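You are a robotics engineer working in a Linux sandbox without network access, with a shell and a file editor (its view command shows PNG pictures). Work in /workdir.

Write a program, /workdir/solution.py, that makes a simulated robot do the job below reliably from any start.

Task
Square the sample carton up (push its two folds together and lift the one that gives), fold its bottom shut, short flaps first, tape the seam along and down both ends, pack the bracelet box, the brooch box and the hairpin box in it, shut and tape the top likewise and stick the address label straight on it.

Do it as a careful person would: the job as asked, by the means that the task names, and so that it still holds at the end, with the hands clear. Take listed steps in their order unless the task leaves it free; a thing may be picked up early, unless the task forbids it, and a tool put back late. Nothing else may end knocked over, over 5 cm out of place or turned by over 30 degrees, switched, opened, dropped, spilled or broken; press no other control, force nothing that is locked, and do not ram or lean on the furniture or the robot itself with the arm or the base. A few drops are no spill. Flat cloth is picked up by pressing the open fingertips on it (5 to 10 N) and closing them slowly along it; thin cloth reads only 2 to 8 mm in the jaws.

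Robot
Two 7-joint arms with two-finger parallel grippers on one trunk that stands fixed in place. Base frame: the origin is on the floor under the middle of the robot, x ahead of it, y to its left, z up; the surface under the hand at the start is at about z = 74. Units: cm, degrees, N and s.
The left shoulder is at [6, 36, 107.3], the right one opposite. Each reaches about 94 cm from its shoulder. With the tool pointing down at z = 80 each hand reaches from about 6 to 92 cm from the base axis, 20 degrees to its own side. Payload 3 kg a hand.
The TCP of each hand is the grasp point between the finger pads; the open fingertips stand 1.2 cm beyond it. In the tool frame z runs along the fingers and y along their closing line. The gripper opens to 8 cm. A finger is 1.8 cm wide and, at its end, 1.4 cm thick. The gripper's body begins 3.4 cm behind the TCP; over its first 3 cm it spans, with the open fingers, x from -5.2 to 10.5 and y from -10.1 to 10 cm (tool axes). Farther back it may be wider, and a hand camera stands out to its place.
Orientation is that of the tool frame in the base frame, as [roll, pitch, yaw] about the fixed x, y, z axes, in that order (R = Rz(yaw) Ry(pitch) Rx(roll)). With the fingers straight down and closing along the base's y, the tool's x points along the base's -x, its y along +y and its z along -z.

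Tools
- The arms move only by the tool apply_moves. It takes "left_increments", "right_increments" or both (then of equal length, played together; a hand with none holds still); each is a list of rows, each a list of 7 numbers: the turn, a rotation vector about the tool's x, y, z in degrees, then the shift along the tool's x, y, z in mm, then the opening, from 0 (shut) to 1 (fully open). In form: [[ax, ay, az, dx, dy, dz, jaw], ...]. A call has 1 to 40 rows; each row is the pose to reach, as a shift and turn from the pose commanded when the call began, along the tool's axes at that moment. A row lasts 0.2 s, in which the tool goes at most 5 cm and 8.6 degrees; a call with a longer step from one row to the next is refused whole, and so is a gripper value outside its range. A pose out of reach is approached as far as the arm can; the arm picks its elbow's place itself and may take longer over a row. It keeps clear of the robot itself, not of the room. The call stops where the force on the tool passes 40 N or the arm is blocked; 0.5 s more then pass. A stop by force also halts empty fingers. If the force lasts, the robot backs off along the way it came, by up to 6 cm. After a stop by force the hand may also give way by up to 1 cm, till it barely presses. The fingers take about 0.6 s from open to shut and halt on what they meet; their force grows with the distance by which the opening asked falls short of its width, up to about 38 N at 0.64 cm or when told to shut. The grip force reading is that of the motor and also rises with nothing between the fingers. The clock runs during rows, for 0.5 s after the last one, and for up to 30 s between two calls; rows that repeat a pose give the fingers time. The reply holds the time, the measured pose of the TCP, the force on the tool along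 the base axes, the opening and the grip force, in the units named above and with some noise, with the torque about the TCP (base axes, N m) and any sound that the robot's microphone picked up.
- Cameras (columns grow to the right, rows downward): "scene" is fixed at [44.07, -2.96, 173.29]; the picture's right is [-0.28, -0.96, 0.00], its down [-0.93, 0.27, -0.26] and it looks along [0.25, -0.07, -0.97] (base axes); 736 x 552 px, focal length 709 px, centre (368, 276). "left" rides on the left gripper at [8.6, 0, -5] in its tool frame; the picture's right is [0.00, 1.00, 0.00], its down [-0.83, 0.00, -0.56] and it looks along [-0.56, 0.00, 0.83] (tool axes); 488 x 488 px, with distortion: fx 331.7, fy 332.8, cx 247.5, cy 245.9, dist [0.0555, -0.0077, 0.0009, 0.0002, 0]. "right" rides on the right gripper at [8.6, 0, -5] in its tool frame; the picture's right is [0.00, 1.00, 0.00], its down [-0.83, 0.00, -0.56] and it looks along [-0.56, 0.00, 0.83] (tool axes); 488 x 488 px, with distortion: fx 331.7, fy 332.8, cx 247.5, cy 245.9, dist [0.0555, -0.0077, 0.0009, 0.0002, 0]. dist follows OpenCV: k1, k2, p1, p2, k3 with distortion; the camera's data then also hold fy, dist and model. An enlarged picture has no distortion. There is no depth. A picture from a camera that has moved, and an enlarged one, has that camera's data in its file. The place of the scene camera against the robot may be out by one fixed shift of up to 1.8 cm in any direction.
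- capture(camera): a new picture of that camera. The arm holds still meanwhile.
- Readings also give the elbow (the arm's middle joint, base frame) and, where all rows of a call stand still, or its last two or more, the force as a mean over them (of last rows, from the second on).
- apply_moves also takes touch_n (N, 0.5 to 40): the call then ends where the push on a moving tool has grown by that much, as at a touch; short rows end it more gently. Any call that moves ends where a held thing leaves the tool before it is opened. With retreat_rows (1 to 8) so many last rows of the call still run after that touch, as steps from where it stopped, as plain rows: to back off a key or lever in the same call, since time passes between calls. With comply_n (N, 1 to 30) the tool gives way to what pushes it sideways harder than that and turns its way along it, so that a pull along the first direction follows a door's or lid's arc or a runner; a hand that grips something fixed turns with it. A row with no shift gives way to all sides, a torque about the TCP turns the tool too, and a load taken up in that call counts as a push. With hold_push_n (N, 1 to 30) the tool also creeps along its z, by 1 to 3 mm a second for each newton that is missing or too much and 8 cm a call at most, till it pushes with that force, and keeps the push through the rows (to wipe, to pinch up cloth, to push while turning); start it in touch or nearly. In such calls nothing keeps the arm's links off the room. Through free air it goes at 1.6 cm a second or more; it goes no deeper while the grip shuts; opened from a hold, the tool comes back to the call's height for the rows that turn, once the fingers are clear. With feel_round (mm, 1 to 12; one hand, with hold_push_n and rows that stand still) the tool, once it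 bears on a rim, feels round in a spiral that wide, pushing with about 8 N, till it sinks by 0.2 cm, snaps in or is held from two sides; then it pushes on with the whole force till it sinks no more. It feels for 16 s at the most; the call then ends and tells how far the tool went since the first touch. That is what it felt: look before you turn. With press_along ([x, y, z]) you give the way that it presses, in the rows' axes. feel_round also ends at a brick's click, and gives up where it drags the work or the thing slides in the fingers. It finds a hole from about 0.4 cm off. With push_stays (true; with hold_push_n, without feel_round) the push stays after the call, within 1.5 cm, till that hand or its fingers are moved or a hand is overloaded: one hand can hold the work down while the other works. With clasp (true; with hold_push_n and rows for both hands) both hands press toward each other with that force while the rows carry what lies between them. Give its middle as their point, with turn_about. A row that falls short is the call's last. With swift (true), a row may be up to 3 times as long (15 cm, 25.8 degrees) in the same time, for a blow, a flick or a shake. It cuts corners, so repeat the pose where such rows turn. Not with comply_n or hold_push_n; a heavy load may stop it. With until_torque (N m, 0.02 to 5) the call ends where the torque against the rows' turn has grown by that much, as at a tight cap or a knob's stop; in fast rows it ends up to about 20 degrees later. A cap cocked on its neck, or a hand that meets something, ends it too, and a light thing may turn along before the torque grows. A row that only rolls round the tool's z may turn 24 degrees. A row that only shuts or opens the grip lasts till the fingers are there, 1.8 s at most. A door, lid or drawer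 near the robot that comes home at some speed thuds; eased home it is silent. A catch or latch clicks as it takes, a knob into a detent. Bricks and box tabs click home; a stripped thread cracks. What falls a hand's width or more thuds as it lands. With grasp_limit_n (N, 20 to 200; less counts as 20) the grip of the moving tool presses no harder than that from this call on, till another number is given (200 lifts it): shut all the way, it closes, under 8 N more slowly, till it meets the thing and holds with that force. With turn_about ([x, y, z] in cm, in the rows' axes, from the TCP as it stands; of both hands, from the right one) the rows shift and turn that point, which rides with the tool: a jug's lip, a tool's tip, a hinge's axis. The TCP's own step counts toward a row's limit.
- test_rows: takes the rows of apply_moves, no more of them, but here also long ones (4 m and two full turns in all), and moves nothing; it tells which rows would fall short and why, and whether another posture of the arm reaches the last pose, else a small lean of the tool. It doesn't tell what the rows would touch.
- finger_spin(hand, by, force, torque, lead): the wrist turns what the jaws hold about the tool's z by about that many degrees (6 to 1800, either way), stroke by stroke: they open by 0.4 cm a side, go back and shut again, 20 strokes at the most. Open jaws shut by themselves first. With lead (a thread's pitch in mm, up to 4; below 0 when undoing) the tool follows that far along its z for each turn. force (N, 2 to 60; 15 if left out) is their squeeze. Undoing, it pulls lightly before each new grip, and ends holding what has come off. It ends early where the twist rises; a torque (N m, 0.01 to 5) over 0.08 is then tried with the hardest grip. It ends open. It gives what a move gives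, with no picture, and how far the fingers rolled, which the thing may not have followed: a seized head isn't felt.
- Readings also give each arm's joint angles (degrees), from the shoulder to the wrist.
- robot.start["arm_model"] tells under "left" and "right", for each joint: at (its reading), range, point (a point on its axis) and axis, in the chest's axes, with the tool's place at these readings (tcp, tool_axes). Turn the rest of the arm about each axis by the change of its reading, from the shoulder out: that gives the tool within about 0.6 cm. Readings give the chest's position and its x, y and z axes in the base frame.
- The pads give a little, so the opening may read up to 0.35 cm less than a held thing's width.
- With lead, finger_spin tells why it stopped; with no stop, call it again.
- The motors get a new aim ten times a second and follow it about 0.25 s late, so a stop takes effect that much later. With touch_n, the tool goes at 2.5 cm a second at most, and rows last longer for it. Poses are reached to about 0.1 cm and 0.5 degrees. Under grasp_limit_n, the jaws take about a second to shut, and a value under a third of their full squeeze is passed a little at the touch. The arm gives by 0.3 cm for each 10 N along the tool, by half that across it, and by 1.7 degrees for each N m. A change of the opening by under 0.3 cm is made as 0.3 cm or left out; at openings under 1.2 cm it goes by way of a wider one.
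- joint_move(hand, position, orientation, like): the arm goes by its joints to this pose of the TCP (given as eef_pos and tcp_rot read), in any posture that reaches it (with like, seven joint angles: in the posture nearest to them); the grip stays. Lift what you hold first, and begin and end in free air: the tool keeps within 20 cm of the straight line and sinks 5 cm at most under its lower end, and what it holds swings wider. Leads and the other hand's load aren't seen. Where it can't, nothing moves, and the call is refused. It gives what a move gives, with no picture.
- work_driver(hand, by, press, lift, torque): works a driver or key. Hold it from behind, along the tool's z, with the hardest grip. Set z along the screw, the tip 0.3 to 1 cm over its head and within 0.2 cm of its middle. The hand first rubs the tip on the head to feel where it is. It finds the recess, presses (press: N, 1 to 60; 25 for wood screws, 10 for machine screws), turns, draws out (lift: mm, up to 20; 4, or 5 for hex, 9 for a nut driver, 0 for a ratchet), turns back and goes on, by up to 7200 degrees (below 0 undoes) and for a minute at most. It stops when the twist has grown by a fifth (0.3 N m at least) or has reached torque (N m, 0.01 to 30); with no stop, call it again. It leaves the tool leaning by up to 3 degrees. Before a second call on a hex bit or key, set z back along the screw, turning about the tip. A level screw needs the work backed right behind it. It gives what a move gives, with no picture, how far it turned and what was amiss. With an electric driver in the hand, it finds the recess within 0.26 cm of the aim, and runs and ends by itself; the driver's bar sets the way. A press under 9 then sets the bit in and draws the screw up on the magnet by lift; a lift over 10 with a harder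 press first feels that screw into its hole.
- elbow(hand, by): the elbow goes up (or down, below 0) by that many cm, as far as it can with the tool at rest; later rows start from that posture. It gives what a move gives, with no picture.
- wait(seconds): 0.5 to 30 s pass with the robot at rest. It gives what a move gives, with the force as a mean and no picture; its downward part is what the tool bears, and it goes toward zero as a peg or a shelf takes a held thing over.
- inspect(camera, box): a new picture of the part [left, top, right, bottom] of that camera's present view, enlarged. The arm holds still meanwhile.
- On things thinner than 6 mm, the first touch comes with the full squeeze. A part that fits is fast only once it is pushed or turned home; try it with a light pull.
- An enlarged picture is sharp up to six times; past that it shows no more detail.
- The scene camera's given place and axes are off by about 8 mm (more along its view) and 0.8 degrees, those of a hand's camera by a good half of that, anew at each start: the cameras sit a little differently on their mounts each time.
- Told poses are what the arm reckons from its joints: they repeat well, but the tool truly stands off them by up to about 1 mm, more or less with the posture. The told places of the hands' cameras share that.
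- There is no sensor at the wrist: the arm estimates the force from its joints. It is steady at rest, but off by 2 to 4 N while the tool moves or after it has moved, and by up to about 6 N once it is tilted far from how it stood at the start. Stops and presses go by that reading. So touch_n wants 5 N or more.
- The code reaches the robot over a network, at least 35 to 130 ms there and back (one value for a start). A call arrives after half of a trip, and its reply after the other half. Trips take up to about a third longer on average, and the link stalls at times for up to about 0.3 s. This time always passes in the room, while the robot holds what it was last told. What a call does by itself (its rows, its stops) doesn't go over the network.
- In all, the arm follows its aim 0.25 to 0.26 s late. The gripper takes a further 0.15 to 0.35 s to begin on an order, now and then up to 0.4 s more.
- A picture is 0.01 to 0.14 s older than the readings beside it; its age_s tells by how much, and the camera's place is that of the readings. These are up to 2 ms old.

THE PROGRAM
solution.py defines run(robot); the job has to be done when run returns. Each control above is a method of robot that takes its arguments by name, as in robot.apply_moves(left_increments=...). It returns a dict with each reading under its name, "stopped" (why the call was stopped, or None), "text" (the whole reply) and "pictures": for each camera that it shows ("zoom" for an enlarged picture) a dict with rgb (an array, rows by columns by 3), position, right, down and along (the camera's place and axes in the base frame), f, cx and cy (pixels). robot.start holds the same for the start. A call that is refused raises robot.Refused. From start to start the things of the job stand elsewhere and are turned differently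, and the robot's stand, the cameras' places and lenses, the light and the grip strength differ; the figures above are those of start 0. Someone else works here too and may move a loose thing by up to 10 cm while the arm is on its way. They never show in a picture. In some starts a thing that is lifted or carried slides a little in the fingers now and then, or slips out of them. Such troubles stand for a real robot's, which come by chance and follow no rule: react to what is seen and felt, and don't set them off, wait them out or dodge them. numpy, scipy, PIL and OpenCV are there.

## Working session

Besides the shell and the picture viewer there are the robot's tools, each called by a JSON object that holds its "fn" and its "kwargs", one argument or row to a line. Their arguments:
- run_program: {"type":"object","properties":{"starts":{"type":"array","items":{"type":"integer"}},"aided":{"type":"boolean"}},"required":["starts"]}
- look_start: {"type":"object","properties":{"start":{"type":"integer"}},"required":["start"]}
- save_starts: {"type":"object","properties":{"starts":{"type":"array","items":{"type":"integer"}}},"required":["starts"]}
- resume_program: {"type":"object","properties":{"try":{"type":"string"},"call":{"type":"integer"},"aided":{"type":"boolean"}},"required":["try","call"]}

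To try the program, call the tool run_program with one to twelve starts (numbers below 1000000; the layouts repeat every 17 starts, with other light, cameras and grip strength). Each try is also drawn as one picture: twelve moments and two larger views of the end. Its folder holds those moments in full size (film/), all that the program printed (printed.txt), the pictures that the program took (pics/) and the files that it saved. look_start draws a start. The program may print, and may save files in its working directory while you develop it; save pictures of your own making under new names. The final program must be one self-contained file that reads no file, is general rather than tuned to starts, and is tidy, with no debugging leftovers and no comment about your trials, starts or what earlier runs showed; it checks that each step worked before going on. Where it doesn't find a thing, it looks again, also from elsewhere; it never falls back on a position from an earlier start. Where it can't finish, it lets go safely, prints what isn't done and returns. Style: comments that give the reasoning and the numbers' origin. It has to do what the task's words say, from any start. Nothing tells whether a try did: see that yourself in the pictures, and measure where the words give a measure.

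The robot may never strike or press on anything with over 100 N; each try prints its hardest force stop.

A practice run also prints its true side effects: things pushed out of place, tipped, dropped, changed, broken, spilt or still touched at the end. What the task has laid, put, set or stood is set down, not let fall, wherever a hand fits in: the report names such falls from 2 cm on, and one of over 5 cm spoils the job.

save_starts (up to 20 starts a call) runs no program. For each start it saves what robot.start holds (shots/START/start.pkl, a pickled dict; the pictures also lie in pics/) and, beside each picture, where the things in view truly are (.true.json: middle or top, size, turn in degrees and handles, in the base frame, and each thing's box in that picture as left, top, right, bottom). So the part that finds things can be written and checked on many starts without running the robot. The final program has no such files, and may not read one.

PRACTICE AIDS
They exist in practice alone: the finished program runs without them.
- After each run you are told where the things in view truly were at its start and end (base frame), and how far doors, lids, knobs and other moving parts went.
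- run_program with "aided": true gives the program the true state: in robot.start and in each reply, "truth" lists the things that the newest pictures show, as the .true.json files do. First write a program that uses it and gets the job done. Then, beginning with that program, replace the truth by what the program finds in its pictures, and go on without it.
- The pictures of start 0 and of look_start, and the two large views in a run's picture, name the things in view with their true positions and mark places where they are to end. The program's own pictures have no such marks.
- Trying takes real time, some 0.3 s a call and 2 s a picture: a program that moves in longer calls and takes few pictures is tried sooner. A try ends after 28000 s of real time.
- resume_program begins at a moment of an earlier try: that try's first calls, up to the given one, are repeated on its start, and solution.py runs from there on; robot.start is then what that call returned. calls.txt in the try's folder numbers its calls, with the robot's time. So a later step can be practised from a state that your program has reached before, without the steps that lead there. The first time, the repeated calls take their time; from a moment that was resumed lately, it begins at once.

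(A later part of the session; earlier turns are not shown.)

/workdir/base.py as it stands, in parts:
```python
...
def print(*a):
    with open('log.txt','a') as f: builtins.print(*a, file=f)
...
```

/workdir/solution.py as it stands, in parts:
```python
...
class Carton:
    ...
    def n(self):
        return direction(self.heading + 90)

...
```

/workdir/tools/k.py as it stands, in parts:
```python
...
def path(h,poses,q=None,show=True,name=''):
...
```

View /workdir/view/end.jpg

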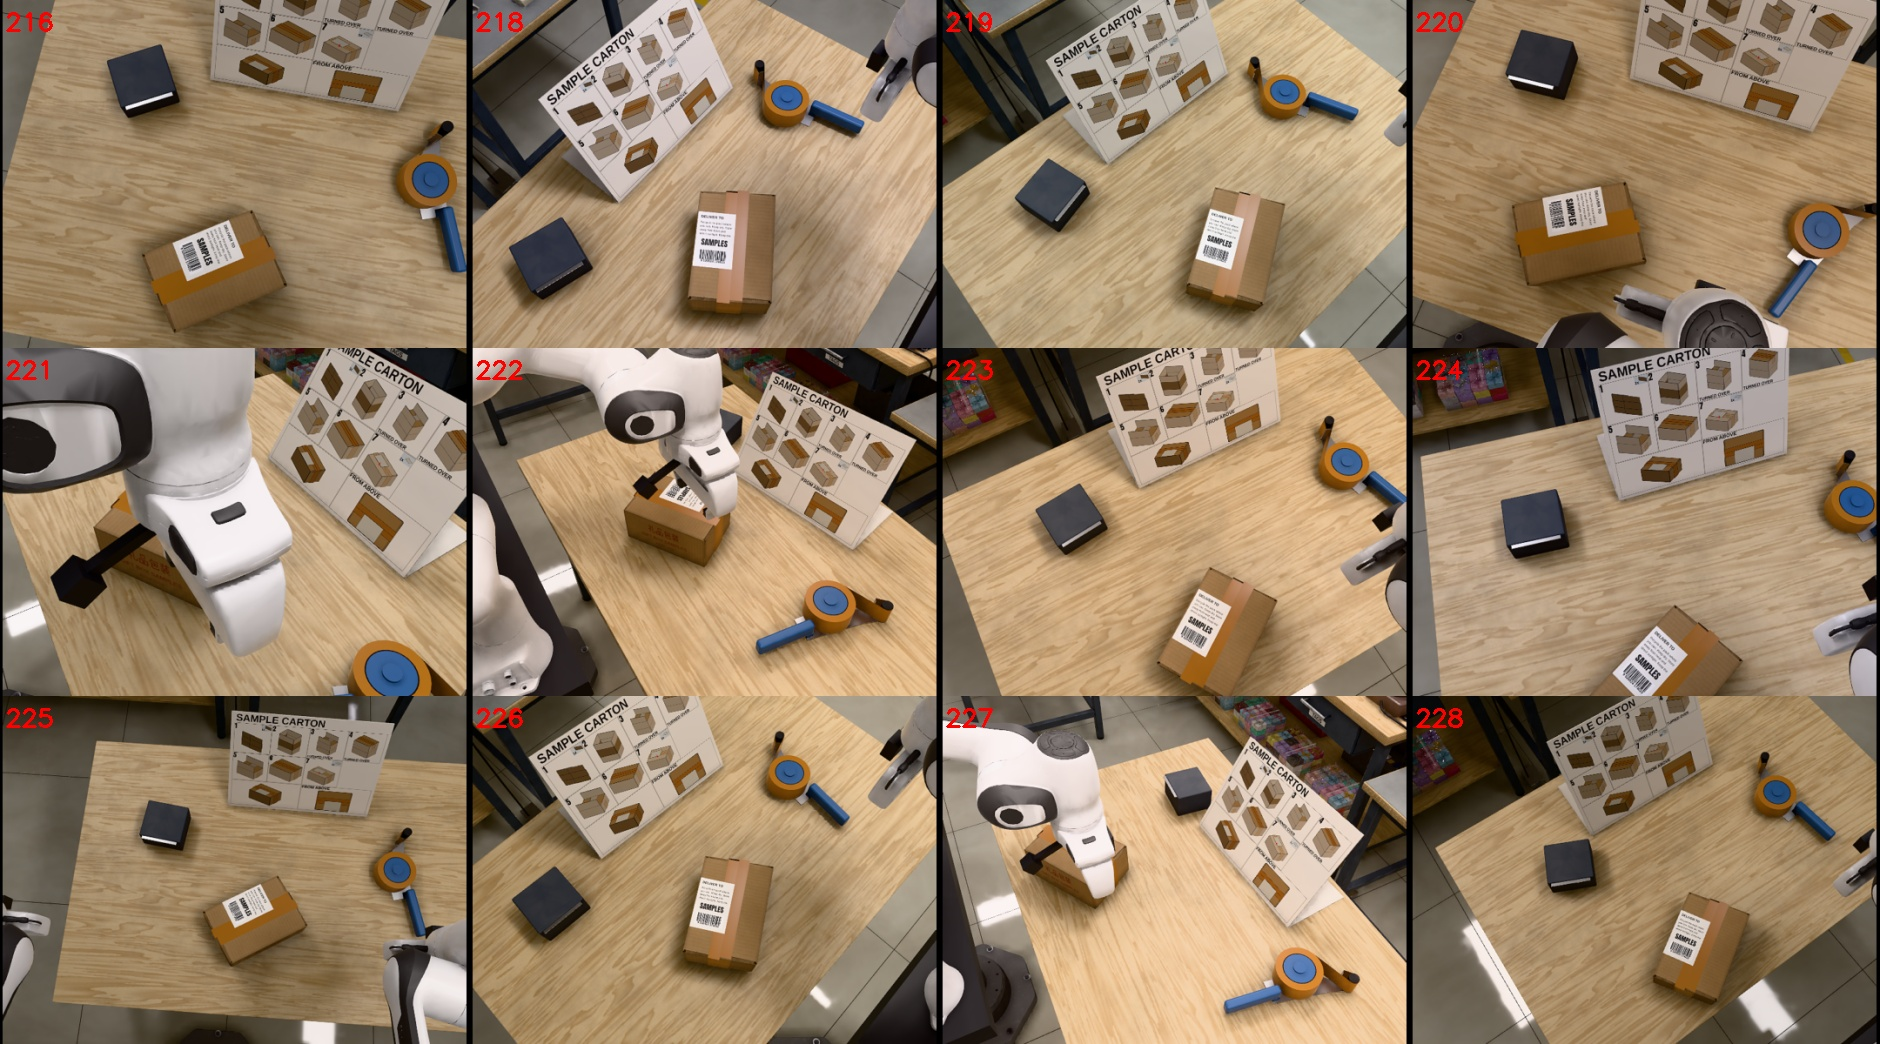

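View /workdir/view/last.jpg

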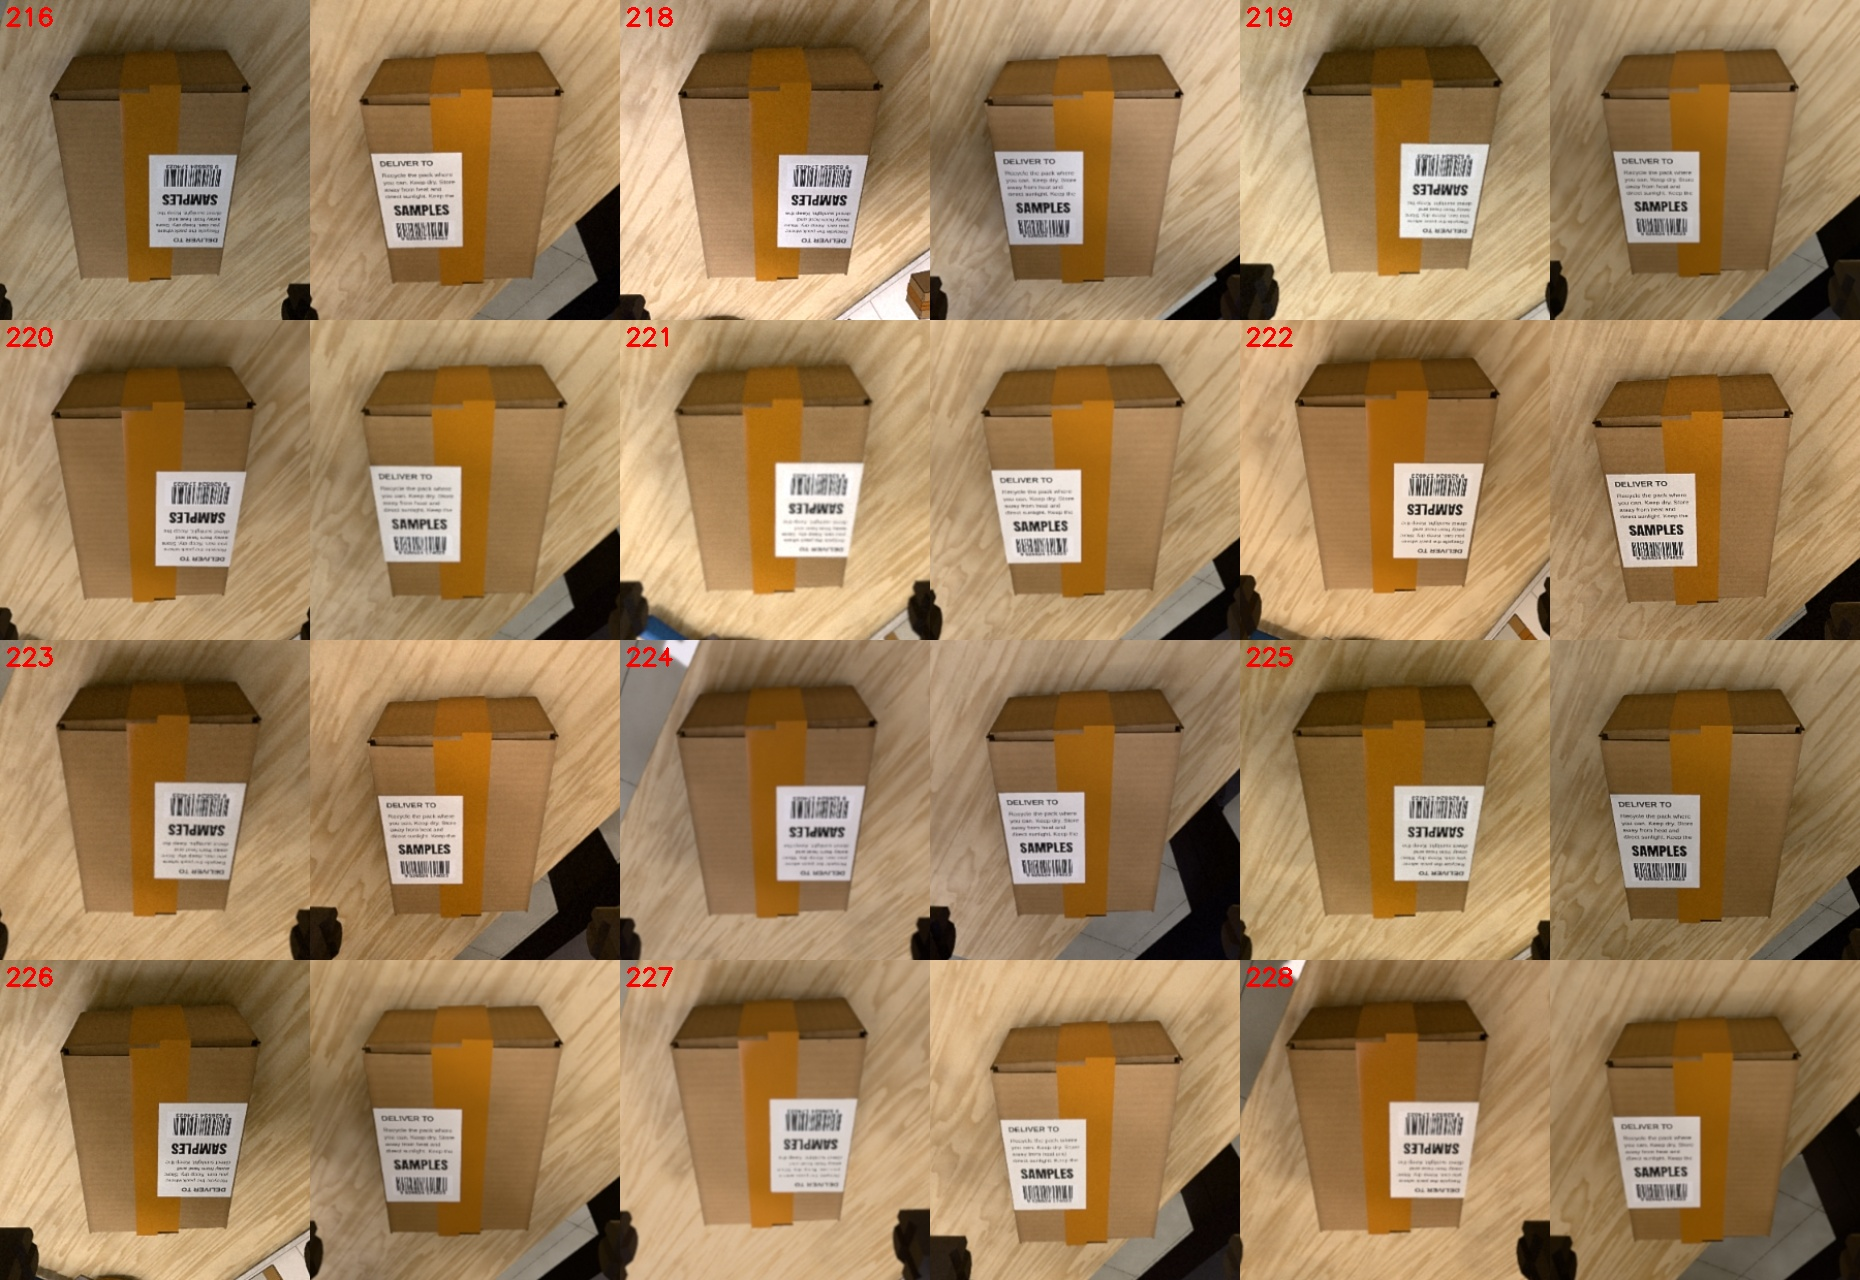

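View /workdir/view/in.jpg

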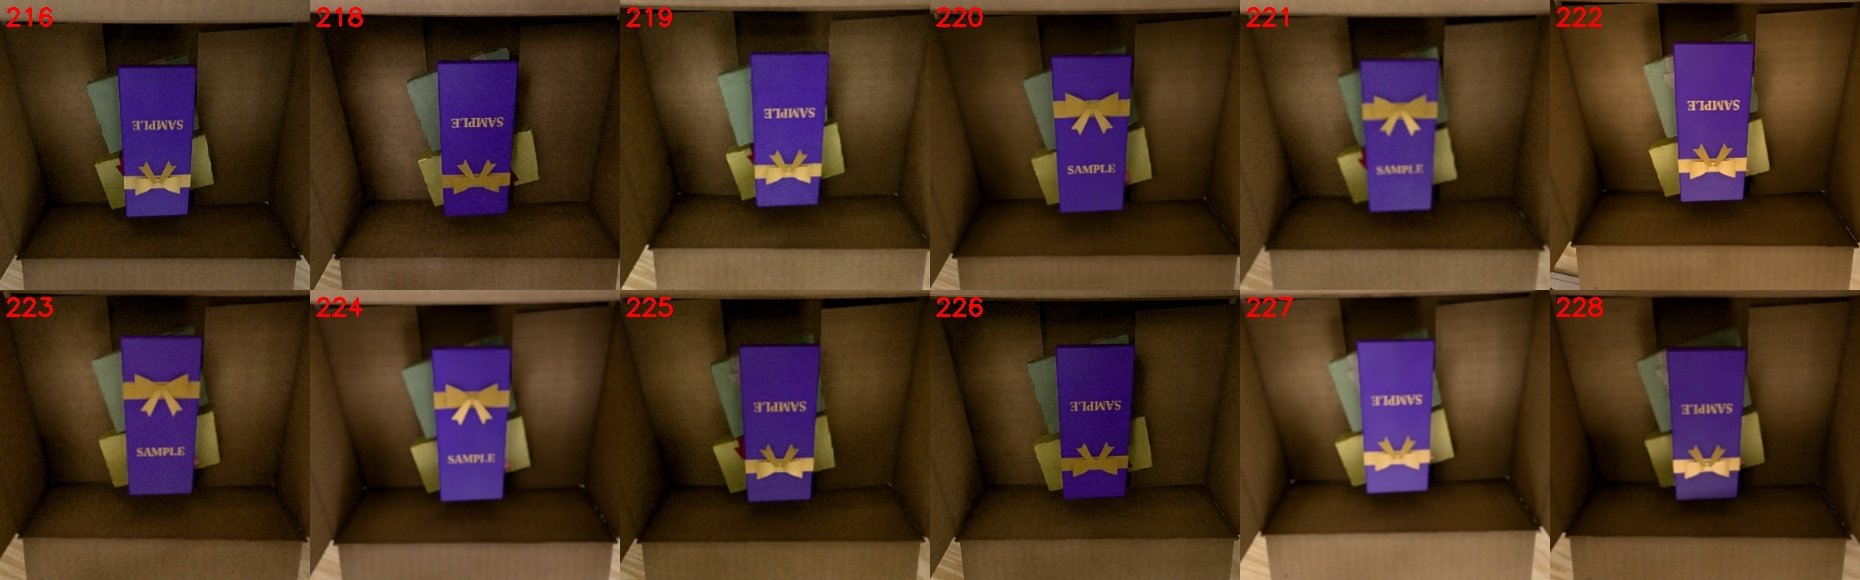

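```bash
cd /workdir; cmp solution.py runs/140_start216/solution.py && echo identical_to_tested; grep -nE "open\(|np\.load|imread|pickle|truth|import (os|sys)" solution.py
python3 - <<'E'
import glob,cv2,numpy as np,os
rows=[]
for s in (218,221):
    r=f'runs/140_start{s}'
    fs=sorted(glob.glob(r+'/pics/*.png')); n=[int(os.path.basename(f)[:3]) for f in fs]
    # the look round after a setback is the only run of twelve alternating pictures
    for i in range(8,len(fs)-11):
        if all(fs[i+j].endswith(('left.png','right.png')[j%2]) for j in range(12)) and n[i+11]-n[i]<45:
            print(s,[os.path.basename(f) for f in fs[i-2:i+12]]); break
    pick=[fs[i-1],fs[i],fs[i+1],fs[i+6],fs[i+7]]
    ims=[cv2.resize(cv2.imread(f),(380,380)) for f in pick]
    for im,f in zip(ims,pick): cv2.putText(im,f'{s} {os.path.basename(f)[:-4]}',(5,22),0,.7,(0,0,255),2)
    rows.append(np.hstack(ims))
cv2.imwrite('view/slips140.jpg',np.vstack(rows))
E
```

```text
identical_to_tested
218 ['274_left.png', '276_left.png', '289_left.png', '290_right.png', '293_left.png', '294_right.png', '297_left.png', '298_right.png', '302_left.png', '303_right.png', '306_left.png', '307_right.png', '310_left.png', '311_right.png']
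221 ['391_right.png', '402_right.png', '425_left.png', '426_right.png', '429_left.png', '430_right.png', '433_left.png', '434_right.png', '437_left.png', '438_right.png', '441_left.png', '442_right.png', '445_left.png', '446_right.png']
```

View /workdir/view/slips140.jpg

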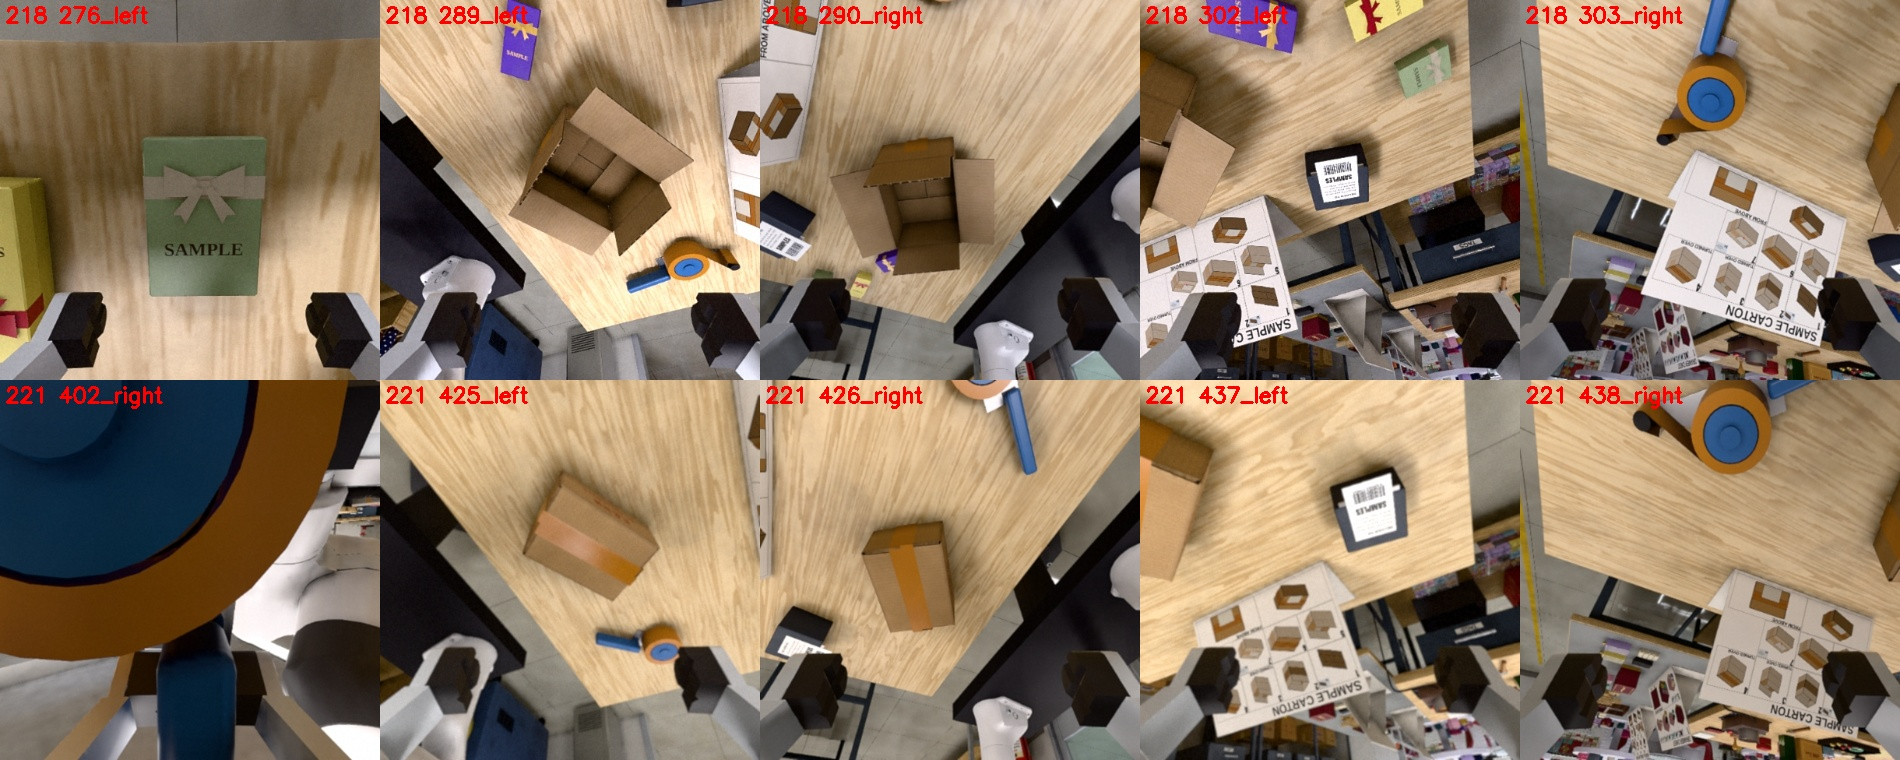

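```bash
cd /workdir; for n in 123 126 127 128 129 140; do echo "$n: $(ls -d runs/${n}_* | wc -l) tries, done-message $(grep -l 'packed, taped and labelled' runs/${n}_*/printed.txt | wc -l), slips $(cat runs/${n}_*/printed.txt | grep -c 'left the tool')"; done; ls runs/119_* -d; ls runs/140_start216; ls runs | head -12; head -c 600 runs/119_*/solution.py | head -20
```

```text
123: 12 tries, done-message 11, slips 7
126: 12 tries, done-message 12, slips 8
127: 12 tries, done-message 11, slips 5
128: 12 tries, done-message 11, slips 2
129: 12 tries, done-message 12, slips 13
140: 12 tries, done-message 12, slips 2
runs/119_start150
calls.txt
film
film.png
pics
printed.txt
solution.py
002_start0
003_start4
004_start4
005_start4
006_start4
007_start4
008_start4
009_start4
010_start4
011_start4
012_start4
013_start4
import sys; sys.path.insert(0,'/workdir')
import dev
from prog import *
def run(robot):
    dev.D.live=True
    job=Job(robot); arms=job.arms
    def test(ways):
        rows=arms.rows(ways,4.5,8); inc={}
        for hand,poses in rows.items():
            back=arms.aim[hand].inverse()
            inc[hand+'_increments']=[[*map(float,rotvec(q.R)),*map(float,10*q.p),1.0] for q in (back@p for p in poses[:40])]
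        return robot.test_rows(**inc)['text'].replace('\n',' ')[:260]
    def hands(k,off=0,up=0,pitch=14,lean=45):
        poses=job.clamp(k,k.rim-2+up,0,pitch,off); m=direction(k.heading
```

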